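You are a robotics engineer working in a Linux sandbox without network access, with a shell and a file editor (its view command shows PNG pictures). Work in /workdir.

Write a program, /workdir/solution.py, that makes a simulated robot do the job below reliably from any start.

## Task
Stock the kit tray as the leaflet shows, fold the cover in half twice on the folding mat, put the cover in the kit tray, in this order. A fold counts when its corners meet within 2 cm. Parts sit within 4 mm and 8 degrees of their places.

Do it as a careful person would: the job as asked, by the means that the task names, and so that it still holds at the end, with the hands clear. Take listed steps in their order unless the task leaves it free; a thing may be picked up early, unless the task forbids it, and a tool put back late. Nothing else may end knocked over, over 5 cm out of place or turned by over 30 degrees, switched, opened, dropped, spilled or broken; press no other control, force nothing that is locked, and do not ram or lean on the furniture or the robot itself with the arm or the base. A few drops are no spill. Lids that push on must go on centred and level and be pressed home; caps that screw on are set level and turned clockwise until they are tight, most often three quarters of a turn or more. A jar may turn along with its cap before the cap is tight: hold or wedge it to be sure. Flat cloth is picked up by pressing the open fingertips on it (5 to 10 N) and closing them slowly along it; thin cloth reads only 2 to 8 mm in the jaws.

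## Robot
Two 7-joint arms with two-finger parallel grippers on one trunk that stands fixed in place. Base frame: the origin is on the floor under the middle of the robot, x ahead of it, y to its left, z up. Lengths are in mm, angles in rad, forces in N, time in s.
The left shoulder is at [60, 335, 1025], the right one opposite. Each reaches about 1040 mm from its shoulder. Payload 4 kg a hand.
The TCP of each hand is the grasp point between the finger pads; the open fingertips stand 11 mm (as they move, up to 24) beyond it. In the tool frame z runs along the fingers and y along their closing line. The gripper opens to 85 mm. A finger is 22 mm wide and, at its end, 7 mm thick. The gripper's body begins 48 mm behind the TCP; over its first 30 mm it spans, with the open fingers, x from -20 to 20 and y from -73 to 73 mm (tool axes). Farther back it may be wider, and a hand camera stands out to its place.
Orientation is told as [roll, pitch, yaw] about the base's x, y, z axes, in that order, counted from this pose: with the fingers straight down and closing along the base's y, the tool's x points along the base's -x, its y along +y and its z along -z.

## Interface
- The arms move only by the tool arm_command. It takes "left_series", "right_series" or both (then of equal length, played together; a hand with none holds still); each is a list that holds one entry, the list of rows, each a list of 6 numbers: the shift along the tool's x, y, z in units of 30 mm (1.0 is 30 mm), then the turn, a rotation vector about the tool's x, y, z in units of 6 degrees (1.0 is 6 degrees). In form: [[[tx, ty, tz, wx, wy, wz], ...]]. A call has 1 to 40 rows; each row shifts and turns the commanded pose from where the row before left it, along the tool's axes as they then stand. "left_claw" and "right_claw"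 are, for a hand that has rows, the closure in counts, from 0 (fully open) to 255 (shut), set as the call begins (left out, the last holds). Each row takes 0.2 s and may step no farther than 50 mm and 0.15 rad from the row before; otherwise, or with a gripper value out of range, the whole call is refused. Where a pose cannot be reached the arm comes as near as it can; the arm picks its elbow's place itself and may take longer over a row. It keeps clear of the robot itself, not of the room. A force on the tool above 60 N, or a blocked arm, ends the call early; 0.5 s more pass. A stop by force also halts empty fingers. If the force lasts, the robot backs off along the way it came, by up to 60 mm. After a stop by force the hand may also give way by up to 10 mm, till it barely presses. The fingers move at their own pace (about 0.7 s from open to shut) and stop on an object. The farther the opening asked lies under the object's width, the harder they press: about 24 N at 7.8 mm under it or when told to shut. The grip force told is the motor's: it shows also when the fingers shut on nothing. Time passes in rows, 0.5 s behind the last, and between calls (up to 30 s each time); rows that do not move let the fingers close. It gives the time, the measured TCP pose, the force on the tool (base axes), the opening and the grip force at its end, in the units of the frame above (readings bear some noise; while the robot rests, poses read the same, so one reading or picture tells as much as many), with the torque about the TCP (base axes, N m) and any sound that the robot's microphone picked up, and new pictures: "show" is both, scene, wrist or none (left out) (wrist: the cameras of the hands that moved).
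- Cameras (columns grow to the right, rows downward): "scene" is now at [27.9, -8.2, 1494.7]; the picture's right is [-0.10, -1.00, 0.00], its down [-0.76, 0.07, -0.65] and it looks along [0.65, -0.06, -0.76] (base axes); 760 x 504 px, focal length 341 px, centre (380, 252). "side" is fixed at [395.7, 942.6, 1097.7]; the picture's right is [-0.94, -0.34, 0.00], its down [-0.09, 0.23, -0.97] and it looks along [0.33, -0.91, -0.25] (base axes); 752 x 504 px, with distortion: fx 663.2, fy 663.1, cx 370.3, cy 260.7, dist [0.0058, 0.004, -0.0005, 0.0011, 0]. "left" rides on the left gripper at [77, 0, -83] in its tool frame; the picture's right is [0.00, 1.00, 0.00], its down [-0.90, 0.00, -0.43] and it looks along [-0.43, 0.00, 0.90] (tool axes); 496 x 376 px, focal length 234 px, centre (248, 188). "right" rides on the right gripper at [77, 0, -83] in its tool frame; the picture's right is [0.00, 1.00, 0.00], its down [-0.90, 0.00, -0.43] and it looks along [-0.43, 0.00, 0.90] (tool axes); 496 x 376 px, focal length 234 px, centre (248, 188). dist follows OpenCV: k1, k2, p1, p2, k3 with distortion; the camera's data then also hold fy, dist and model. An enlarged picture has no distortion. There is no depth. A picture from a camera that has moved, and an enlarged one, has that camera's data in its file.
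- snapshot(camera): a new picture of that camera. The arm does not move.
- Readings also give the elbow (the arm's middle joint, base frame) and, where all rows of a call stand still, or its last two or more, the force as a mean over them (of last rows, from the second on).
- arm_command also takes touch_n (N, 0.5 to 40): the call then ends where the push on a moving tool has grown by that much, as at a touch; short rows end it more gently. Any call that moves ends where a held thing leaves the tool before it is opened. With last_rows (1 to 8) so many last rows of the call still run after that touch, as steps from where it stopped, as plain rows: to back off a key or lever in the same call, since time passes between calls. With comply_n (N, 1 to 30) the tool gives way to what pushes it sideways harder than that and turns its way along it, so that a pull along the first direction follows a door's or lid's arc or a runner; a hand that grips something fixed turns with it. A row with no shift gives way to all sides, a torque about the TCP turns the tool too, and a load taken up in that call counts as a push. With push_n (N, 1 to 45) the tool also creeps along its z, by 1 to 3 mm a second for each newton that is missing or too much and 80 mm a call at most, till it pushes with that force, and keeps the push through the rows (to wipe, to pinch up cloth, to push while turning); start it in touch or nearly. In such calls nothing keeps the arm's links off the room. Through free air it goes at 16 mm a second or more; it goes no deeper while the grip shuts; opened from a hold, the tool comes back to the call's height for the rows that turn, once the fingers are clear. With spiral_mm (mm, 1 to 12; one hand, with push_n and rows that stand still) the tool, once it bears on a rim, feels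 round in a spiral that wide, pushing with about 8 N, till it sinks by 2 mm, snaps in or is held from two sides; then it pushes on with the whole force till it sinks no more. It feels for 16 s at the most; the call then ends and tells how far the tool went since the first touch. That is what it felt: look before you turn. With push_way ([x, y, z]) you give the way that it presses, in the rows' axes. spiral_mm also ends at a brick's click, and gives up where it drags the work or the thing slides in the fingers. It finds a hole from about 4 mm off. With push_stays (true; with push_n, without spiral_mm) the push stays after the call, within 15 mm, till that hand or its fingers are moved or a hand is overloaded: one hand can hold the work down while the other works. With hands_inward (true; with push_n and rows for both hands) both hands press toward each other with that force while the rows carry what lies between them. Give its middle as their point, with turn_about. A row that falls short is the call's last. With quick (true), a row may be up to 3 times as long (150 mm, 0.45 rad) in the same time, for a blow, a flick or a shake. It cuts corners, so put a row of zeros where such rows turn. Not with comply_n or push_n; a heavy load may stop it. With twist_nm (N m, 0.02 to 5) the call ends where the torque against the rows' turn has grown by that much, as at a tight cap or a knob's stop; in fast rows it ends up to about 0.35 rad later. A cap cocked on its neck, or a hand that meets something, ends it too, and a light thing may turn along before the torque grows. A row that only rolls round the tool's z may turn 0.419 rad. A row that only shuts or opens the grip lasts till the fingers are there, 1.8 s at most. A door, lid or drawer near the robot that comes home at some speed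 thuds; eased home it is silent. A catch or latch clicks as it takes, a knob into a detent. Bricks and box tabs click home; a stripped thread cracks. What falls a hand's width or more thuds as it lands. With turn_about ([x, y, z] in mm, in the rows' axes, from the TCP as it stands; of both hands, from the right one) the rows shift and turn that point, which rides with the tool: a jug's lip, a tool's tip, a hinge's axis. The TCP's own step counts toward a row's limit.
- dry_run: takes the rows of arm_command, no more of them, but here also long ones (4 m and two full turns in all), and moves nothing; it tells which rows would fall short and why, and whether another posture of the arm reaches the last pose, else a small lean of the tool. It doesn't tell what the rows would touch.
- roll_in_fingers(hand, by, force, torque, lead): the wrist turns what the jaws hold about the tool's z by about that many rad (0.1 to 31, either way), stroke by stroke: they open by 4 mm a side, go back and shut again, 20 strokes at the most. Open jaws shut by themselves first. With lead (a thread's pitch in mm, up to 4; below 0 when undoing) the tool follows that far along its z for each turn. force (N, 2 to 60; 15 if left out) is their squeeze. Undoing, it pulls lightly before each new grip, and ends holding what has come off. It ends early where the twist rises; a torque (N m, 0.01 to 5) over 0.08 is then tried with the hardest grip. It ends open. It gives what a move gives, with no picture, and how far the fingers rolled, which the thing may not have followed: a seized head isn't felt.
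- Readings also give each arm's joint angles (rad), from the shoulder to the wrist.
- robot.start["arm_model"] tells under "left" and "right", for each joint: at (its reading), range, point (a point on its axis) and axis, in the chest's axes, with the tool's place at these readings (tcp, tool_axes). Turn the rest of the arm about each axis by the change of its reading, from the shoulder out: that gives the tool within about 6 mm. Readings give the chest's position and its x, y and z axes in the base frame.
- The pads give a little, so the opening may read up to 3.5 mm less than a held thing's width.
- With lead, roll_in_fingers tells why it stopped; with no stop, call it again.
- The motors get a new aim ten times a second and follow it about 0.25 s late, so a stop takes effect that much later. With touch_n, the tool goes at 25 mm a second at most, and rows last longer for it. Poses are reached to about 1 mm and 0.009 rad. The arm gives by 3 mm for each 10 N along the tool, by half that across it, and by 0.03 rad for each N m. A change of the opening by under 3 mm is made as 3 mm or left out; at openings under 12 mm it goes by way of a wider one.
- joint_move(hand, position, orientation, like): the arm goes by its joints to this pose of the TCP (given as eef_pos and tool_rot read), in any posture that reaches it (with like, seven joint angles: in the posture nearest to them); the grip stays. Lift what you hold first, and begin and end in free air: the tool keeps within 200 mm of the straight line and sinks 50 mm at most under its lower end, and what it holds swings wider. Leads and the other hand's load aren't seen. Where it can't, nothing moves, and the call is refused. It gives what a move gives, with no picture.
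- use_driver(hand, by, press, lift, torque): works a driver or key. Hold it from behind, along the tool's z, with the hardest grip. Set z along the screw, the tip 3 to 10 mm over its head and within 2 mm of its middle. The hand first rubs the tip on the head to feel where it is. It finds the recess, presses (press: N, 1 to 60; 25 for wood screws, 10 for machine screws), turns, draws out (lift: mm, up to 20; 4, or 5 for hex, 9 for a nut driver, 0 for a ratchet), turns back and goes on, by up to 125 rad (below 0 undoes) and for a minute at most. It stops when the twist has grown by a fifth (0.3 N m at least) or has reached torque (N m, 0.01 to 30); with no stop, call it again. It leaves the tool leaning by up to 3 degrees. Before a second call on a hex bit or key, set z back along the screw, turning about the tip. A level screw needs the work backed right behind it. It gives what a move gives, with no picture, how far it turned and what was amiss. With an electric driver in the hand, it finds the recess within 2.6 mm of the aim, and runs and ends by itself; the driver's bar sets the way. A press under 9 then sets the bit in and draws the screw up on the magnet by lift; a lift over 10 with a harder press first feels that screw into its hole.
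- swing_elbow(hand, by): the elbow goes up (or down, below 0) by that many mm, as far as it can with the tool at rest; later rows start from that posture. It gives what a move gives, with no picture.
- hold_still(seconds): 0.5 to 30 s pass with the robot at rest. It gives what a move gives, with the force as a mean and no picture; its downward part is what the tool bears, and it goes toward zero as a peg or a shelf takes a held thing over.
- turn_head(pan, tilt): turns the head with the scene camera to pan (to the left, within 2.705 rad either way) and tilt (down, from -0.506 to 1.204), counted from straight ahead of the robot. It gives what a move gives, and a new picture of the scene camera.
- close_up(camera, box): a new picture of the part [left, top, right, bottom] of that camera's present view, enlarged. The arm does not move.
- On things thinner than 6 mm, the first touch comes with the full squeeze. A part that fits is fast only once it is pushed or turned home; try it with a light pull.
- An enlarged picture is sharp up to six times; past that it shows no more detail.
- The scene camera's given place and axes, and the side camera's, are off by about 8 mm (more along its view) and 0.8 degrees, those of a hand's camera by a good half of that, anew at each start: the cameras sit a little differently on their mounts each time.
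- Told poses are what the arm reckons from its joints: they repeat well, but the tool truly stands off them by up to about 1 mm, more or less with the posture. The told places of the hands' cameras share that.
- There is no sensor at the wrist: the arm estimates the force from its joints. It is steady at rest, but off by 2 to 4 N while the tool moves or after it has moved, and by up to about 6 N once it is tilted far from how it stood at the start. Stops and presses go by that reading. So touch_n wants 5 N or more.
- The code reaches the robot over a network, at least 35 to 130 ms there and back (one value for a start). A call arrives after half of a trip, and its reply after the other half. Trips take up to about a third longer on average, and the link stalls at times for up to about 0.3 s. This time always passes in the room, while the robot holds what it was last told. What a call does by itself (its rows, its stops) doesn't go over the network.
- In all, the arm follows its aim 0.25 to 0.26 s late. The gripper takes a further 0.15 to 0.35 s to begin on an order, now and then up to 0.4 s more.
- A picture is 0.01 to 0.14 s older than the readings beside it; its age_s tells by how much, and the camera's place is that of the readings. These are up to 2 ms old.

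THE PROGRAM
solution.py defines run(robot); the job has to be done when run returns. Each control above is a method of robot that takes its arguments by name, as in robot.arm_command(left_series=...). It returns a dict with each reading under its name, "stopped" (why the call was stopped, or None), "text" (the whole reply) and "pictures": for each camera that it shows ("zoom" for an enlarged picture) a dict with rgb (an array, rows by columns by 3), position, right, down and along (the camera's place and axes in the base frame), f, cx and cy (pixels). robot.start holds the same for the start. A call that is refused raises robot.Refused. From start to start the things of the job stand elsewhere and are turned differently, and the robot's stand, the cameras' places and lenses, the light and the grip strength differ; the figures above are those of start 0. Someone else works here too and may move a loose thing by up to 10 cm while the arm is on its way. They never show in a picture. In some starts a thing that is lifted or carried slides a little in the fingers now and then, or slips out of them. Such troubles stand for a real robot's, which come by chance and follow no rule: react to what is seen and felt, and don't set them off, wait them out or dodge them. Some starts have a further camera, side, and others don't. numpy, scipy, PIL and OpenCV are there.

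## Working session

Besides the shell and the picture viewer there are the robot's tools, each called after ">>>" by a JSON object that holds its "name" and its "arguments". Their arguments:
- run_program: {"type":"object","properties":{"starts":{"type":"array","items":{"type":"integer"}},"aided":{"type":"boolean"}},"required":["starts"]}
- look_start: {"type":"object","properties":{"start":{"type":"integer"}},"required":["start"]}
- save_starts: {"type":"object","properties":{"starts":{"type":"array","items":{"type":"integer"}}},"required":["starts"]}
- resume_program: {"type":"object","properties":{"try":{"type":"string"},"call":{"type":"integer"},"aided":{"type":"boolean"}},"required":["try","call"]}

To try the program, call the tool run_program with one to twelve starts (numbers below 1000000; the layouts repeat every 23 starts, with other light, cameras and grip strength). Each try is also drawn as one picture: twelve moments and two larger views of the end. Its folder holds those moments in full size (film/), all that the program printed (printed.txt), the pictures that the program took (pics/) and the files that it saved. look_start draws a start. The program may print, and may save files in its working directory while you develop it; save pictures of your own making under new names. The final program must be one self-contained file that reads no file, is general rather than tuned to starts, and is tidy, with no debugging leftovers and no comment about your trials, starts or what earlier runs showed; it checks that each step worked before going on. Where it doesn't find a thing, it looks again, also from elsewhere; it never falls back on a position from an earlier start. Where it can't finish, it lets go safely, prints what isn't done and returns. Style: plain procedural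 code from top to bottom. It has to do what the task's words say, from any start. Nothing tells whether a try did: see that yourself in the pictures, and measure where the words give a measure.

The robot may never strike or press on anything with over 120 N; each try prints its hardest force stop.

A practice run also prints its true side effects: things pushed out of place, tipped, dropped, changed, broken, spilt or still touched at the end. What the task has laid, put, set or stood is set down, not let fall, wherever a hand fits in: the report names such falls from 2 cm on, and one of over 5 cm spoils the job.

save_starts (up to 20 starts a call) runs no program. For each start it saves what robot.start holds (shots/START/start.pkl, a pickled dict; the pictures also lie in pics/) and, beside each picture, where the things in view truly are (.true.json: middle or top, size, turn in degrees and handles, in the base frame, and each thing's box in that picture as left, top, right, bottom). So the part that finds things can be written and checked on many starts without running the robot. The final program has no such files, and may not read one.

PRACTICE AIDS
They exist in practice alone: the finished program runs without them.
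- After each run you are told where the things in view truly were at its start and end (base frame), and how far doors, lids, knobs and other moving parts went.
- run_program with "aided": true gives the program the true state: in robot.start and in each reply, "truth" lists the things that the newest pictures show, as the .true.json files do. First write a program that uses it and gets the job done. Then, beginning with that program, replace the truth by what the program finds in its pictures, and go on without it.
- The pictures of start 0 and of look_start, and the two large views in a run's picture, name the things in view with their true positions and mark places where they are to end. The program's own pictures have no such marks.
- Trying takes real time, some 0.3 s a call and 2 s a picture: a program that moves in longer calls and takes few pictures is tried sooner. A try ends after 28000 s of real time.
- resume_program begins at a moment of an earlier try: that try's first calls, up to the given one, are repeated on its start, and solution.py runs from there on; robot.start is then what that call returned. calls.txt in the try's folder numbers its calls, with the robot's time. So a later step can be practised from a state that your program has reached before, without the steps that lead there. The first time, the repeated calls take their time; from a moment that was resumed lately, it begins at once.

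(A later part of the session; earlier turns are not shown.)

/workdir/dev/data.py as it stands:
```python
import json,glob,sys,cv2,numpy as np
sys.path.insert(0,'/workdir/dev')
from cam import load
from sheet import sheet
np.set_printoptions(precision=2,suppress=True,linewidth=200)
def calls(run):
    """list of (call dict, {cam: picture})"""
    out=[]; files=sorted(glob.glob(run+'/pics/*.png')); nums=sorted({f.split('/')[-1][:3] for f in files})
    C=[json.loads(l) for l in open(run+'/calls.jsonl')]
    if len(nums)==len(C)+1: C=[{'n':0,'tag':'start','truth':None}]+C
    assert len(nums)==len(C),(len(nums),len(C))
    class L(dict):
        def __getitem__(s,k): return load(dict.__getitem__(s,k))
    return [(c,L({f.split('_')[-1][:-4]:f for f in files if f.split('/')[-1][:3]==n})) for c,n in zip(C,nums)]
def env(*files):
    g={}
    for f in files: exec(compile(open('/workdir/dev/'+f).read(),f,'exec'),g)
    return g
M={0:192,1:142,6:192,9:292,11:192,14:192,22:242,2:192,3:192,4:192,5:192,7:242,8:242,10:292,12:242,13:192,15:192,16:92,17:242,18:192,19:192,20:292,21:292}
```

```bash
cd /workdir && for s in 102 103 104 105 106 107 108 109 110 111; do echo "=== $s $(grep -c '== spread' runs/051_start$s/log.txt) spreads"; grep -E "^(C (inset|again|not|corners|delta|final|bay))" runs/051_start$s/log.txt | cut -c1-170; done
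```

```text
=== 102 12 spreads
C inset 78
C corners [  2.01 -27.3 ] [[21.0, -4.0], [7.0, -15.0]] way [15.73 13.52]
C delta seen w36.4 674,266 4,-2,1 -12,-13,-4 -21,-23,0 gap 33
C delta top pinch 2.0 w36.4 674,266 4,-2,2 -13,-19,-5 -26,-47,9 gap 55
C corners [  7.29 -31.24] [[21.0, -5.0], [8.0, -17.0]] way [10.76 16.3 ]
C delta seen w36.4 674,266 4,-2,2 -13,-15,-4 -18,-28,9 gap 35
C again
C corners [  3.22 -30.9 ] [[26.0, -4.0], [15.0, -8.0]] way [20.76 20.7 ]
C delta seen w36.4 674,268 0,-1,1 -13,-5,2 -23,-27,0 gap 35
C delta top pinch 2.4 w36.4 674,268 0,-2,1 -12,-8,1 -18,-41,0 gap 45
C corners [27.78 -9.19] [[27.0, -3.0], [13.0, -8.0]] way [-4.13 -0.49]
C delta seen w36.4 674,268 0,-1,1 -13,-5,1 -2,-1,12 gap 16
C delta pinched w3.6 676,264 -1,0,2 -14,-5,0 -2,-1,11 gap 17
C delta end w85.3 735,-145 -2,0,1 -17,-1,0 -8,-1,8 gap 17
C bay -16.956074063687367
C corners [16.03 -6.91] [[4.0, -5.0]] way [-8.1 -3.6]
C delta seen w85.3 735,-145 -2,0,1 -17,-1,0 -8,-1,8 gap 17
C delta top pinch 2.4 w2.4 735,-145 -2,0,1 -16,-1,0 -10,-19,7 gap 23
C corners [ 13.95 -18.89] [[6.0, -3.0]] way [-4.9  9.6]
C delta seen w84.8 735,-145 -2,0,1 -16,0,0 -10,-21,5 gap 24
C delta top pinch 2.4 w2.4 735,-146 -2,0,1 -16,0,0 -12,-19,6 gap 23
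C corners [ 8.12 -8.49] [[6.0, -4.0]] way [ 1.1 -1.6]
C delta seen w85.3 735,-146 -2,0,1 -16,0,0 -14,-1,3 gap 16
C final #506 35.6 36.4 [[719, -146, 745], [733, -146, 746], [735, -146, 745], [721, -147, 748]] [2, 3, 12, 14, 14, 16]
=== 103 4 spreads
C inset 78
C corners [ 1.33 -9.08] [[1.0, -2.0]] way [3.5 0.8]
C delta seen w36.4 699,169 -1,0,2 -2,-2,2 -3,-3,4 gap 6
C delta pinched w6.8 698,164 -1,0,2 -3,-3,2 -3,-6,4 gap 8
C delta end w85.2 733,-243 -3,-3,1 -3,-3,3 -3,-4,5 gap 7
C bay -26.14418114524105
C corners [ 4.34 -9.89] [[6.0, -3.0]] way [4.7 0.8]
C delta seen w85.2 733,-243 -3,-3,1 -3,-3,3 -3,-4,5 gap 7
C final #276 36.4 36.0 [[730, -247, 752], [733, -243, 747], [730, -246, 748], [730, -246, 750]] [2, 2, 4, 4, 5, 7]
=== 104 4 spreads
C inset 78
C corners [ -0.31 -27.67] [[8.0, -0.0]] way [11.5 21.6]
C delta seen w35.6 674,210 -2,-3,1 -2,-3,3 -9,-25,0 gap 27
C delta top pinch 2.0 w35.6 674,210 -2,-3,1 -3,-3,2 -8,-46,0 gap 47
C corners [6.51 0.84] [[7.0, -1.0]] way [ 3.5 -7.6]
C delta seen w35.6 674,210 -2,-2,1 -3,-2,2 7,3,3 gap 11
C delta pinched w4.1 675,205 -2,-3,1 -2,-2,2 5,-10,5 gap 12
C delta end w85.3 738,-190 -3,-1,1 -4,-1,2 -3,-4,4 gap 6
C bay -21.068981941559954
C corners [ 4.6  -8.83] [[3.0, -3.0]] way [1.5 0. ]
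C delta seen w85.3 738,-190 -3,-1,1 -4,-1,2 -3,-4,4 gap 6
C final #299 36.0 36.0 [[738, -190, 745], [735, -194, 749], [734, -191, 747], [735, -191, 746]] [1, 3, 3, 4, 4, 6]
=== 105 14 spreads
C inset 78
C corners [  2.22 -31.61] [[23.0, -7.0], [3.0, -16.0]] way [14.35 16.23]
C delta seen w36.0 689,161 24,1,3 -17,-12,-7 -19,-25,-7 gap 51
C again
C corners [  1.07 -25.13] [[5.0, -2.0]] way [ 7.1 17. ]
C delta seen w36.4 689,162 2,-4,2 4,-4,15 -6,-25,2 gap 27
C delta top pinch 2.8 w36.4 689,161 2,-3,2 3,-4,13 -8,-44,0 gap 45
C corners [  8.69 -18.52] [[5.0, -2.0]] way [-0.1 10.4]
C delta seen w36.4 689,162 2,-3,2 3,-2,14 1,-19,7 gap 20
C delta top pinch 8.0 w36.4 689,161 2,-2,2 4,-2,13 2,-25,5 gap 26
C corners [  9.6  -25.41] [[4.0, -3.0]] way [-1.7 16.8]
C delta seen w36.4 689,162 2,-3,2 3,-2,14 1,-25,5 gap 26
C again
C corners [ 16.41 -15.45] [[7.0, -1.0], [-0.0, -17.0]] way [-9.33  2.14]
C delta seen w36.4 680,148 7,17,0 21,10,3 11,7,24 gap 27
C delta top pinch 2.8 w36.4 680,148 7,17,1 21,10,3 11,-6,21 gap 31
C corners [  5.98 -14.57] [[6.0, -2.0], [0.0, -17.0]] way [0.96 1.36]
C delta seen w36.4 680,148 7,17,0 21,10,2 2,12,18 gap 25
C delta end w84.8 681,147 7,16,1 20,9,3 -2,-2,14 gap 27
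C bay 388.0242029904141
C delta pinched w4.0 681,144 6,16,1 20,9,3 -2,-8,13 gap 30
C delta end w84.8 715,-258 3,11,2 17,8,3 -1,-15,16 gap 32
C bay -11.977826721618058
C corners [  9.61 -33.64] [[12.0, -4.0]] way [ 6.1 23.2]
C delta seen w84.8 715,-258 3,11,2 17,8,3 -1,-15,16 gap 32
C delta top pinch 3.6 w3.6 716,-259 3,12,2 16,7,4 -3,-34,13 gap 48
C corners [ 15.53 -35.29] [[12.0, -5.0]] way [-0.1 24.4]
C delta seen w84.8 715,-259 3,13,2 17,8,3 -5,-28,9 gap 43
C delta top pinch 2.8 w2.8 716,-258 3,12,2 16,8,3 -6,-29,9 gap 43
C corners [ 14.62 -31.67] [[13.0, -2.0]] way [ 1.9 23.2]
C delta seen w85.2 716,-258 2,13,2 16,12,3 2,-17,7 gap 32
C final #628 35.6 36.4 [[718, -245, 747], [732, -246, 748], [718, -275, 752], [716, -258, 745]] [13, 14, 18, 20, 30, 32]
=== 106 18 spreads
C inset 78
C corners [  2.03 -42.03] [[23.0, -3.0], [11.0, -12.0]] way [18.78 30.53]
C delta seen w36.0 705,171 -2,-4,0 -15,-4,10 -25,-31,13 gap 42
C delta top pinch 1.9 w36.0 705,171 -2,-4,0 -15,-6,6 -14,-50,11 gap 53
C corners [ 17.61 -34.23] [[23.0, -4.0], [11.0, -13.0]] way [ 2.98 21.97]
C delta seen w36.0 705,171 -2,-4,0 -15,-5,10 -11,-25,16 gap 32
C delta top pinch 2.8 w36.0 705,171 -2,-4,0 -15,-6,9 -12,-27,15 gap 33
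C corners [ 16.73 -26.28] [[24.0, -3.0], [12.0, -11.0]] way [ 4.46 14.99]
C delta seen w36.0 705,171 -2,-3,0 -15,-5,8 -11,-19,12 gap 25
C again
C corners [  1.03 -30.26] [[10.0, -4.0], [3.0, -12.0]] way [ 8.78 18.23]
C delta seen w36.3 701,171 8,-1,1 -7,-5,5 -10,-21,1 gap 27
C delta top pinch 2.8 w36.3 701,171 6,-2,2 -7,-12,2 -7,-36,3 gap 37
C corners [  2.24 -20.84] [[9.0, -5.0], [2.0, -13.0]] way [6.57 8.03]
C delta seen w36.3 701,171 6,-1,1 -8,-7,3 -5,-11,6 gap 16
C delta top pinch 2.5 w36.3 701,171 6,-2,2 -7,-7,4 9,-34,23 gap 42
C corners [ 38.55 -22.87] [[11.0, -3.0], [3.0, -13.0]] way [-28.41  10.88]
C delta seen w36.3 701,171 6,-2,1 -7,-6,4 24,-6,26 gap 38
C again
C not done the cover could not be spread out
C final #622 36.3 35.6 [[880, 367, 749], [867, -39, 757], [522, -46, 743], [529, 369, 743]] [345, 351, 406, 415, 530, 546]
=== 107 13 spreads
C inset 78
C corners [  0.23 -33.49] [[20.0, -3.0], [11.0, -7.0], [1.0, -29.0]] way [14.08 13.74]
C delta seen w36.4 708,163 4,-2,10 -10,-3,6 -20,-27,1 gap 36
C again
C corners [ -4.68 -28.74] [[2.0, -4.0]] way [ 9.9 18.4]
C delta seen w35.6 699,167 -5,-8,3 -10,-2,4 -15,-23,3 gap 28
C delta top pinch 2.4 w35.6 699,167 -5,-8,2 -10,-2,4 -12,-37,5 gap 39
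C corners [  3.93 -23.44] [[2.0, -3.0]] way [ 1.1 14. ]
C delta seen w35.6 699,167 -5,-8,2 -10,-2,3 -7,-19,5 gap 21
C delta top pinch 2.8 w35.6 699,167 -5,-8,2 -10,-2,4 -2,-25,6 gap 26
C corners [  1.98 -22.43] [[1.0, -3.0]] way [ 2.3 13.4]
C delta seen w35.6 699,167 -5,-8,2 -10,0,3 -4,-21,4 gap 22
C again
C corners [ 2.8  -7.55] [[3.0, -4.0]] way [ 3.5 -2. ]
C delta seen w36.8 691,154 4,13,2 2,11,3 0,11,3 gap 14
C delta pinched w3.2 691,153 3,10,3 1,6,3 -1,3,2 gap 11
C delta end w84.8 731,-245 2,2,1 1,1,2 0,1,4 gap 4
C bay -22.164215129526838
C corners [  6.19 -10.73] [[6.0, -6.0]] way [ 3.1 -1.6]
C delta seen w84.8 731,-245 2,2,1 1,1,2 0,1,4 gap 4
C final #562 36.4 36.0 [[731, -244, 752], [731, -245, 748], [733, -243, 749], [732, -244, 750]] [1, 2, 2, 3, 3, 4]
=== 108 13 spreads
C inset 55
C corners [ -0.66 -36.67] [[13.0, -0.0], [6.0, -13.0]] way [13.81 25.87]
C delta seen w35.5 699,61 -1,-2,13 -10,-8,15 -17,-30,14 gap 37
C delta top pinch 3.5 w35.5 699,61 0,-3,14 -9,-10,16 -12,-45,18 gap 50
C corners [18.13 -0.29] [[5.0, -11.0]] way [ -9.76 -16.54]
C delta seen w35.5 699,61 -2,-1,10 -11,-7,12 2,7,19 gap 20
C delta top pinch 7.5 w35.5 699,61 7,-9,20 -3,-18,21 11,-6,24 gap 28
C corners [26.77 -4.02] [[14.0, 1.0], [4.0, -14.0]] way [-14.18  -6.31]
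C delta seen w35.5 699,61 -1,-2,11 -12,-8,14 14,6,17 gap 30
C again
C corners [16.38 -7.9 ] [[2.0, -12.0]] way [-10.9  -9.6]
C delta seen w36.5 701,49 -5,-3,2 7,0,11 10,5,14 gap 21
C delta top pinch 2.5 w36.5 701,49 -4,-3,3 11,-6,13 27,-26,29 gap 47
C corners [ 12.09 -42.14] [[6.0, -9.0]] way [-2.9 27.2]
C delta seen w36.5 701,49 -5,-3,3 10,-5,14 8,-25,30 gap 40
C delta top pinch 3.5 w36.5 701,49 -4,-3,3 9,-4,12 -6,-31,20 gap 37
C corners [ 3.65 -5.1 ] [[8.0, -1.0]] way [ 7.5 -2. ]
C delta seen w36.5 700,49 -4,-3,3 10,0,14 0,14,20 gap 24
C delta pinched w2.5 700,47 -5,-3,3 8,1,13 -6,7,14 gap 17
C delta end w84.8 739,-357 -6,-2,1 5,2,11 -8,11,13 gap 19
C bay -22.99440750695635
C corners [ 7.98 -9.87] [[11.0, -7.0]] way [ 6.7 -3.6]
C delta seen w84.8 739,-357 -6,-2,1 5,2,11 -8,11,13 gap 19
C final #536 36.5 36.0 [[731, -346, 759], [739, -357, 746], [733, -359, 747], [744, -355, 757]] [6, 12, 15, 15, 17, 18]
=== 109 4 spreads
C inset 78
C corners [ 4.48 -7.88] [[5.0, -3.0]] way [ 4.3 -1.2]
C delta seen w36.5 674,197 7,16,2 3,14,1 1,10,4 gap 18
C delta pinched w2.7 674,195 6,13,1 1,10,0 -1,2,3 gap 14
C delta end w85.1 727,-203 4,9,2 1,8,1 0,0,3 gap 10
C bay -24.923138525762724
C corners [  6.8  -13.21] [[7.0, -6.0]] way [3.9 1.2]
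C delta seen w85.1 727,-203 4,9,2 1,8,1 0,0,3 gap 10
C final #274 35.7 36.5 [[731, -194, 749], [728, -195, 748], [727, -203, 750], [727, -203, 747]] [3, 3, 8, 8, 9, 10]
=== 110 9 spreads
C inset 55
C corners [  2.86 -36.74] [[22.0, -2.0], [14.0, -11.0], [4.0, -30.0]] way [13.53 16.85]
C delta seen w36.3 694,161 3,-4,2 -11,-6,12 -16,-28,2 gap 32
C again
C corners [  0.2  -12.56] [[3.0, -5.0]] way [6.3 1.2]
C delta seen w36.3 707,160 -1,6,7 -6,3,6 -11,-1,9 gap 14
C delta pinched w3.5 707,158 -2,4,7 -7,0,6 -11,-4,9 gap 15
C delta end w85.1 737,-245 -3,2,7 -7,0,6 -9,-2,10 gap 14
C bay -25.256797475356336
C corners [ 6.06 -8.79] [[7.0, -5.0]] way [ 4.3 -2. ]
C delta seen w85.1 737,-245 -3,2,7 -7,0,6 -9,-2,10 gap 14
C final #437 36.1 36.1 [[728, -247, 755], [737, -245, 745], [734, -243, 752], [730, -245, 751]] [4, 4, 7, 7, 9, 13]
=== 111 5 spreads
C inset 55
C corners [ 14.41 -11.79] [[7.0, -13.0]] way [-4.1 -7.6]
C delta seen w36.4 683,147 -3,3,4 11,10,2 6,8,1 gap 16
C delta top pinch 2.0 w36.4 684,146 -3,3,5 12,8,8 10,-6,0 gap 17
C corners [  9.71 -22.04] [[7.0, -13.0]] way [1.1 2.8]
C delta seen w36.4 684,146 -3,3,4 11,9,8 -1,-1,4 gap 16
C delta pinched w5.6 684,146 -4,3,4 11,8,9 -1,-1,4 gap 17
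C delta end w85.2 714,-258 -4,1,3 12,5,10 2,-6,1 gap 18
C bay -8.009927432240133
C corners [ 10.52 -19.9 ] [[5.0, -9.0]] way [-1.7  5. ]
C delta seen w85.2 714,-258 -4,1,3 12,5,10 2,-6,1 gap 18
C final #348 35.6 36.4 [[716, -264, 753], [714, -258, 752], [710, -257, 755], [726, -253, 762]] [5, 6, 9, 16, 17, 17]
```

```bash
cd /workdir; cat dev/t_flat.py
```

```text
# dataset: wrist pictures before the first fold with hang mismatch
from data import *
import re,pickle
from t_view import room_of
def pts(l): return np.array(eval(re.search(r'\[\[.*?\]\]',l).group(0)),float)
D=[]
for pat in sys.argv[1:]:
  for d in sorted(glob.glob('/workdir/runs/%s*'%pat)):
    L=open(d+'/log.txt').read().split('\n'); C={c['n']:(c,p) for c,p in calls(d)}; R=room_of(d)
    for i,l in enumerate(L):
        if l.startswith('C flat'):
            n=int(re.search(r'#(\d+)',l)[1]); o=pts(l); c=o.mean(0)
            idx=[int(np.argmax((o-c)[:,:2]@w)) for w in ((-1,-1),(1,-1),(1,1),(-1,1))]
            e=dict(run=d[14:].replace('_start','/'),room=R,flat=o[idx],scene=C[n][1]['zoom'],idx=idx,pin={},al=[]); cur=o[idx]
            for k in range(i+1,len(L)):
                s=L[k]
                if s.startswith(('== spread','C packet')):
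                    if s.startswith('C packet'): e['packet']=pts(s)[idx]; m=int(re.search(r'#(\d+)',s)[1]); e['packet_pic']=C[m][1]['zoom']
                    break
                if s.startswith('C along') and 'None' not in s: v=re.findall(r'\[(.*?)\]',s); e['al'].append((np.array(v[0].split(),float),float(s.split(']')[1].split('[')[0]),np.array(v[1].split(),float)))
                if s.startswith('      cover'): cur=pts(s)[idx]
                if s.startswith('#') and 'push_n' in s and 'claw=255' in s and 'strip' not in e:
                    e['pin']['left' if '|l' in s else 'right']=np.array(eval(re.search(r'\|. (\[.*?\])',s)[1])); e['pinched']=pts(L[k+1])[idx] if L[k+1].startswith('      cover') else cur
                if s.startswith('      cover') and 'hang' not in e and pts(s)[:,2].min()>750 and len(e['pin'])==2: e['hang']=cur
                if s.startswith('C strip'):
                    e['strip']=pts(s)[idx]; m=int(re.search(r'#(\d+)',s)[1]); e['strip_pic']=C[m][1]['zoom']
                    for q in range(m+1,m+5):
                        if q in C and 'left' in C[q][1]: e['strip_left']=C[q][1]['left']; break
            if 'hang' in e and 'strip' in e:
                for q in range(n+1,n+6):
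                    if q in C:
                        for h in C[q][1]:
                            if h in('left','right') and h not in e: e[h]=C[q][1][h]
                D.append(e)
pickle.dump(D,open('/tmp/flat.pkl','wb'))
for e in D:
    h=e['hang'];p=e['pinched'];s=e['strip']
    pre=lambda n,f,q:(p[f,0]-q[0])-(q[0]-p[n,0])
    ov=lambda c:(489-c[0])+max(0,741-c[2])*0.9
    pk=e.get('packet')
    print(e['run'],'hang L%+3d R%+3d'%(h[3,2]-h[2,2],h[0,2]-h[1,2]),'pinched L%+3d R%+3d'%(pre(3,2,e['pin']['left']),pre(0,1,e['pin']['right'])),'strip overhang NL%3d FL%3d NR%3d FR%3d'%(ov(s[3]),ov(s[2]),ov(s[0]),ov(s[1])),'shear L%+3d R%+3d'%(s[2,1]-s[3,1],s[1,1]-s[0,1]), '' if pk is None else ' pac '+' '.join('%d,%d,%d'%tuple(q-pk[0]) for q in pk[1:])+' low %d'%np.linalg.norm(pk[:3,None]-pk[:3],axis=-1).max())
```

```bash
cd /workdir/dev; python t_flat.py 051 050 047 2>&1 | cut -c1-200
```

```text
051/102 hang L -6 R -3 pinched L -2 R -4 strip overhang NL 22 FL 18 NR 17 FR 16 shear L -1 R -2  pac 4,-2,1 -12,-13,-4 -21,-23,0 low 20
051/102 hang L -3 R -3 pinched L -8 R -3 strip overhang NL 21 FL 16 NR 16 FR 11 shear L +4 R+10  pac 0,-1,1 -13,-5,2 -23,-27,0 low 14
051/103 hang L -6 R +2 pinched L -2 R +0 strip overhang NL 19 FL 17 NR 15 FR 18 shear L -4 R -2  pac -1,0,2 -2,-2,2 -3,-3,4 low 3
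051/104 hang L -1 R -6 pinched L -4 R -6 strip overhang NL 18 FL 17 NR 18 FR 18 shear L +3 R +1  pac -2,-3,1 -2,-3,3 -9,-25,0 low 4
051/105 hang L +2 R +1 pinched L -9 R -5 strip overhang NL 19 FL 16 NR 18 FR 18 shear L +3 R -4  pac 24,1,3 -17,-12,-7 -19,-25,-7 low 44
051/105 hang L -1 R -6 pinched L -3 R -6 strip overhang NL 20 FL 17 NR 16 FR 13 shear L +8 R +6  pac 2,-4,2 4,-4,15 -6,-25,2 low 16
051/105 hang L-18 R -4 pinched L-11 R -1 strip overhang NL 18 FL 14 NR 17 FR 19 shear L -8 R -7  pac 7,17,0 21,10,3 11,7,24 low 23
051/106 hang L -6 R +0 pinched L -4 R -3 strip overhang NL 18 FL 18 NR 20 FR 18 shear L +7 R +9  pac -2,-4,0 -15,-4,10 -25,-31,13 low 18
051/106 hang L -3 R -3 pinched L -8 R +2 strip overhang NL 18 FL 18 NR 19 FR 11 shear L +1 R +7  pac 8,-1,1 -7,-5,5 -10,-21,1 low 16
051/107 hang L -2 R -8 pinched L +1 R -6 strip overhang NL 19 FL 18 NR 16 FR 14 shear L +6 R +4  pac 4,-2,10 -10,-3,6 -20,-27,1 low 14
051/107 hang L -1 R+27 pinched L +2 R +6 strip overhang NL 16 FL 20 NR -3 FR  9 shear L+10 R+10  pac -5,-8,3 -10,-2,4 -15,-23,3 low 10
051/107 hang L -4 R -1 pinched L-10 R -8 strip overhang NL 20 FL 16 NR 17 FR 17 shear L -2 R -8  pac 4,13,2 2,11,3 0,11,3 low 13
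051/108 hang L +1 R -8 pinched L +3 R -5 strip overhang NL 16 FL 22 NR 18 FR 16 shear L +4 R +2  pac -1,-2,13 -10,-8,15 -17,-30,14 low 19
051/108 hang L+18 R -4 pinched L +5 R -1 strip overhang NL  4 FL 18 NR 21 FR 20 shear L-17 R-13  pac -5,-3,2 7,0,11 10,5,14 low 15
051/109 hang L -2 R +7 pinched L +1 R +2 strip overhang NL 15 FL 16 NR 15 FR 16 shear L +0 R -7  pac 7,16,2 3,14,1 1,10,4 low 17
051/110 hang L +0 R -2 pinched L -4 R +1 strip overhang NL 14 FL 16 NR 18 FR 13 shear L +3 R +5  pac 3,-4,2 -11,-6,12 -16,-28,2 low 17
051/110 hang L -9 R +7 pinched L -7 R +7 strip overhang NL 16 FL 14 NR 12 FR 20 shear L -1 R-13  pac -1,6,7 -6,3,6 -11,-1,9 low 9
051/111 hang L +1 R +9 pinched L +1 R +0 strip overhang NL 18 FL 18 NR 11 FR 16 shear L -4 R -8  pac -3,3,4 11,10,2 6,8,1 low 15
050/62 hang L+23 R -6 pinched L +9 R +2 strip overhang NL 20 FL 44 NR 14 FR 11 shear L-24 R-13  pac -10,3,13 -25,-16,9 -24,-11,18 low 31
050/62 hang L+18 R+31 pinched L+14 R+21 strip overhang NL  4 FL 17 NR  5 FR 38 shear L-12 R -5  pac -9,-4,10 -48,-28,6 -42,-25,2 low 55
050/79 hang L +2 R +0 pinched L +2 R +6 strip overhang NL 16 FL 17 NR  9 FR 11 shear L -4 R-11  pac 4,18,-1 4,14,0 -5,2,2 low 18
050/90 hang L -5 R -8 pinched L-13 R -1 strip overhang NL 18 FL 14 NR 21 FR 17 shear L -3 R +0  pac 6,-2,2 0,-11,4 0,-9,13 low 11
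050/91 hang L -7 R -8 pinched L -5 R-13 strip overhang NL 17 FL 14 NR 14 FR  9 shear L -8 R -8  pac 9,17,0 11,9,2 8,8,12 low 19
050/92 hang L +0 R -4 pinched L +1 R +6 strip overhang NL 19 FL 21 NR 29 FR 23 shear L -2 R -2  pac -5,-5,2 -4,-3,3 -4,-4,6 low 7
050/93 hang L +7 R -8 pinched L+10 R-10 strip overhang NL 13 FL 18 NR 16 FR 15 shear L+10 R -2  pac -1,1,4 -7,-2,5 -6,-25,5 low 8
050/94 hang L -9 R -1 pinched L-11 R +7 strip overhang NL 17 FL 13 NR 19 FR 18 shear L-12 R-21  pac -3,0,2 8,3,1 7,8,11 low 11
050/95 hang L -2 R-12 pinched L +1 R -3 strip overhang NL 16 FL 17 NR 19 FR 17 shear L +6 R +3  pac 1,-2,2 -13,-7,4 -22,-34,8 low 15
050/96 hang L -4 R-11 pinched L -5 R -9 strip overhang NL 16 FL 18 NR 22 FR 15 shear L +8 R +9  pac 4,-6,2 -9,-5,11 -19,-31,13 low 15
050/97 hang L +2 R -6 pinched L +0 R -3 strip overhang NL 15 FL 13 NR 21 FR 18 shear L +7 R+11  pac 7,-2,1 8,5,19 -2,-17,5 low 21
050/98 hang L -5 R +0 pinched L +0 R +4 strip overhang NL 18 FL 17 NR 17 FR 11 shear L +1 R +1  pac 2,-3,2 -5,-3,1 -9,-12,9 low 7
050/99 hang L -2 R+23 pinched L +2 R+17 strip overhang NL 18 FL 19 NR -1 FR 31 shear L+16 R+19  pac -33,-24,0 -30,-12,2 -31,-48,11 low 40
047/63 hang L-12 R +2 pinched L -9 R -4 strip overhang NL 20 FL 10 NR 20 FR 19 shear L-13 R -1  pac 1,-2,2 2,-9,3 -10,-20,14 low 9
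047/64 hang L -8 R +5 pinched L -1 R +6 strip overhang NL 24 FL 19 NR 12 FR 15 shear L -3 R-12  pac 9,15,4 5,12,4 2,10,5 low 17
047/66 hang L -2 R +5 pinched L-11 R+10 strip overhang NL 18 FL 18 NR  0 FR  4 shear L -5 R-25  pac 9,16,5 4,10,4 1,8,8 low 19
047/67 hang L +0 R-19 pinched L -5 R -8 strip overhang NL 41 FL 34 NR 52 FR 34 shear L +4 R +4 
047/67 hang L -8 R+42 pinched L-16 R+11 strip overhang NL 54 FL 31 NR 25 FR 42 shear L +7 R +7 
047/68 hang L +0 R -3 pinched L -6 R-12 strip overhang NL 23 FL 19 NR 18 FR 20 shear L +6 R +4  pac 29,-2,3 -8,-4,-2 -15,-23,-3 low 37
047/69 hang L +2 R-12 pinched L +3 R -9 strip overhang NL 14 FL 21 NR 22 FR 20 shear L +4 R +5  pac 3,-2,4 -7,-7,10 -14,-30,11 low 14
047/70 hang L-18 R+18 pinched L-15 R+23 strip overhang NL 17 FL 13 NR -6 FR 36 shear L +5 R -3  pac -15,0,0 -14,-4,2 -29,-25,0 low 15
047/71 hang L -4 R-39 pinched L -4 R -3 strip overhang NL 20 FL 16 NR 13 FR  6 shear L +5 R +5  pac -3,-9,5 -7,-6,7 -15,-25,0 low 11
047/85 hang L -7 R +3 pinched L-11 R +0 strip overhang NL 19 FL 16 NR 12 FR 20 shear L +1 R -4  pac -2,2,2 -11,-2,-2 -14,-11,-4 low 11
```

```bash
cd /workdir && cat dev/x20.py dev/x21.py dev/x22.py; ls runs | grep -E "^04[6-9]"; for r in runs/048_*; do grep -E "^C " $r/log.txt | cut -c1-150; done | head -70; cat dev/t_pick.py dev/mkr.py
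```

```text
def run(robot):
    robot = resumed(robot)
    outline = see_cover(robot); _D['idx'] = IDX; DELTA('start')
    tidy_packet(robot, corners_of(outline))
    outline = see_cover(robot); C(robot, 'tidy')
    print(stow_cover(robot, corners_of(outline)))
IDX = [1, 2, 3, 0]


def top_pull(robot, frame, spot, closing, pressed):
    o = np.array(cover()['own_corners'])[_D['idx']]
    want = (o[:3, :2].mean(0) - o[3, :2]) if norm(o[:3, :2].mean(0) - o[3, :2]) > 8 else vec(0, 10)
    pose = pinch_pose("left", local_to_base(frame, spot), frame[2] + closing)
    move(robot, {"left": shifted(pose, z=80)}, grip={"left": PINCH})
    pinch_flat(robot, "left", pose); SHOW(robot, 'left'); DELTA('top pinched %.1f want %s' % (opening('left'), want))
    up = shifted(here("left"), z=12)
    move(robot, {"left": up}, step=5, rest=1); SHOW(robot, 'left'); DELTA('top lifted')
    move(robot, {"left": shifted(up, *want + (0, 5))}, step=5, rest=1); SHOW(robot, 'left'); DELTA('top pulled')
    move(robot, {"left": shifted(here("left"), z=-6)}, step=5, rest=1)
    if pressed:
        press = pressing("left", 4); stay(robot, ["left"], 5, **press); stay(robot, ["left"], 4, grip={"left": PINCH}, **press)
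    else:
        stay(robot, ["left"], 3, grip={"left": 30})
    SHOW(robot, 'left'); DELTA('top opened')
    move(robot, {"left": shifted(here("left"), z=90)}, step=15, rest=1); SHOW(robot, 'left'); DELTA('top done')


def run(robot):
    robot = resumed(robot)
    P.update(turn=(50, 60, 120), smooth=(4, 3))
    outline = see_cover(robot); _D['idx'] = IDX; DELTA('strip')
    print(second_fold(robot, corners_of(outline)))
    outline = see_cover(robot); C(robot, 'packet', 'none'); DELTA('packet')
    top_pull(robot, packet_frame(corners_of(outline)), (45, -55), np.pi / 2, False)
    outline = see_cover(robot)
    top_pull(robot, packet_frame(corners_of(outline)), (45, -55), 0, False)
    outline = see_cover(robot)
IDX = [2, 1, 0, 3]


def run(robot):
    robot = resumed(robot); _D['idx'] = IDX
    outline = see_cover(robot); DELTA('strip')
    print(second_fold(robot, corners_of(outline)))
    outline = see_cover(robot); DELTA('packet')
    match_corners(robot, "left", corners_of(outline))
    outline = see_cover(robot); C(robot, 'tidy')
    print('stowed', stow_cover(robot, corners_of(outline)))
    feel_edge(robot)
IDX = [2, 1, 0, 3]
046_start34
047_start63
047_start64
047_start65
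047_start66
047_start67
047_start68
047_start69
047_start70
047_start71
047_start85
048_start43
049_start43
C delta strip w35.6 471,80 14,7,-14 5,417,-8 5,403,7 gap 417
C along [504.   288.47] 1.58 [-209.5  208. ]
C along [617.65 288.06] 1.58 [-209.  206.]
C along [617.65 288.06] 0 [-60.  22.]
C bend (np.float64(750.699), np.float64(73.17000000000002), np.float64(-1.4074416342894178))
C on #22 2.3 2.3 [[494, 197, 753], [491, 203, 747], [488, 204, 741], [525, 196, 756]] [6, 9, 15, 31, 35, 40]
C laid #25 2.3 2.3 [[627, 236, 755], [632, 240, 749], [631, 244, 743], [632, 206, 756]] [7, 8, 14, 30, 34, 40]
C delta pinned w2.3 631,244 1,-4,6 -5,-8,11 1,-38,13 gap 40
C delta stroke w2.3 631,244 0,-3,5 -6,-6,10 0,-33,14 gap 36
C delta stroke w2.9 631,244 0,-3,5 -6,-1,9 1,-29,14 gap 32
C delta stroke w2.9 631,244 1,-3,6 -4,-1,12 4,-27,16 gap 32
C delta unpinned w2.3 631,244 1,-3,7 -5,-3,11 2,-33,15 gap 36
C packet #43 36.0 36.4 [[626, 241, 755], [632, 241, 750], [631, 243, 743], [632, 212, 758]] [7, 7, 13, 29, 30, 34]
C delta packet w36.4 631,243 1,-2,7 -5,-2,12 1,-31,15 gap 34
C delta top pinched 2.9 want [-2.33 29.67] w36.4 631,243 1,-3,8 -3,-3,15 7,-35,15 gap 39
C delta top lifted w36.4 631,243 1,-2,6 -5,1,13 3,-31,16 gap 35
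C delta top pulled w36.4 631,243 0,-2,4 -8,3,9 3,2,17 gap 17
C delta top opened w36.4 631,243 0,-2,2 -8,3,4 1,2,14 gap 14
C delta top done w36.4 631,243 0,-2,2 -8,3,4 1,2,14 gap 14
C delta top pinched 2.3 want [ 0. 10.] w36.4 631,243 1,-2,6 -6,-2,11 5,-5,18 gap 19
C delta top lifted w36.4 631,243 0,-2,3 -8,1,7 2,0,15 gap 15
C delta top pulled w36.8 631,243 0,-2,2 -8,1,5 5,15,13 gap 21
C delta top opened w36.8 631,243 0,-2,2 -9,1,4 2,12,15 gap 19
C delta top done w36.4 631,243 0,-2,2 -9,1,4 2,12,15 gap 19
# usage: t_pick.py cols scale run:n:cam ...
from data import *
F=[];L=[];cache={}
for a in sys.argv[3:]:
    r,ns,cam=a.split(':')
    if r not in cache: cache[r]={c['n']:(c,p) for c,p in calls('/workdir/runs/'+r)}
    lo,hi=(map(int,ns.split('-')) if '-' in ns else (int(ns),int(ns)))
    for n in range(lo,hi+1):
        if n in cache[r]:
            c,p=cache[r][n]
            for k in p:
                if k[0] in cam: F.append(dict.__getitem__(p,k)); L.append('%s #%d %s %s'%(r[9:],n,k[0],c['tag']))
F=[cv2.imread(f) for f in F]; F=[cv2.resize(f,(500,int(500*f.shape[0]/f.shape[1])),interpolation=cv2.INTER_AREA) for f in F]
print(len(F)); sheet(F,'/tmp/a.png',int(sys.argv[1]),float(sys.argv[2]),labels=L)
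# usage: mkr.py RUN expfile  -> solution.py for resume_program, with the room of that run
import sys,pickle,re,subprocess,numpy as np
run,exp=sys.argv[1:3]
line=[l for l in open('/workdir/runs/%s/log.txt'%run) if l.startswith('ROOM')][-1][5:]
am=pickle.load(open('/workdir/shots/0/start.pkl','rb'))['arm_model']
def plain(v):
    if isinstance(v,dict): return {k:plain(x) for k,x in v.items()}
    return np.asarray(v).tolist()
src=''.join(open('/workdir/dev/'+f).read() for f in 'head.py motion.py dbg.py vision.py survey.py stock.py rescue.py cloth.py fold.py'.split())
src+='''

def resumed(robot):
    array = np.array
    robot = Spy(robot); note(robot.start)
    room.update(%s); room['arm_model'] = %r
    LOG('ROOM', {k: v for k, v in room.items() if k not in ('arm_model', 'scene')})
    stay(robot, HANDS, 1)
    room['scene'] = snap(robot, 'scene')
    return robot
'''%(line.strip(),plain(am))
src+=open('/workdir/dev/'+exp).read()
open('/workdir/solution.py','w').write(src); compile(src,'s','exec')
```

```bash
cd /workdir && for s in 102 104 106 107 110 103 109; do grep -E "^C (packet|view)" runs/051_start$s/log.txt | awk -v s=$s '{print s, $2, $3}' | tr '\n' ';'; echo; done
```

```text
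102 packet #301;102 view #304;102 view #314;102 packet #448;102 view #451;102 view #461;102 view #479;102 view #489;102 view #499;
104 packet #261;104 view #264;104 view #274;104 view #292;
106 packet #261;106 view #264;106 view #274;106 view #284;106 packet #414;106 view #417;106 view #427;106 view #437;
107 packet #268;107 view #271;107 packet #382;107 view #385;107 view #395;107 view #405;107 packet #534;107 view #537;107 view #555;
110 packet #262;110 view #265;110 packet #409;110 view #412;110 view #430;
103 packet #248;103 view #251;103 view #269;
109 packet #246;109 view #249;109 view #267;
```

```bash
cd /workdir/dev && python t_pick.py 4 0.95 051_start102:301:z 051_start104:261:z 051_start106:261:z 051_start107:268:z 051_start102:304:z 051_start104:264:z 051_start106:264:z 051_start107:271:z 051_start103:248:z 051_start109:246:z 051_start103:251:z 051_start109:249:z
```

```text
12
```

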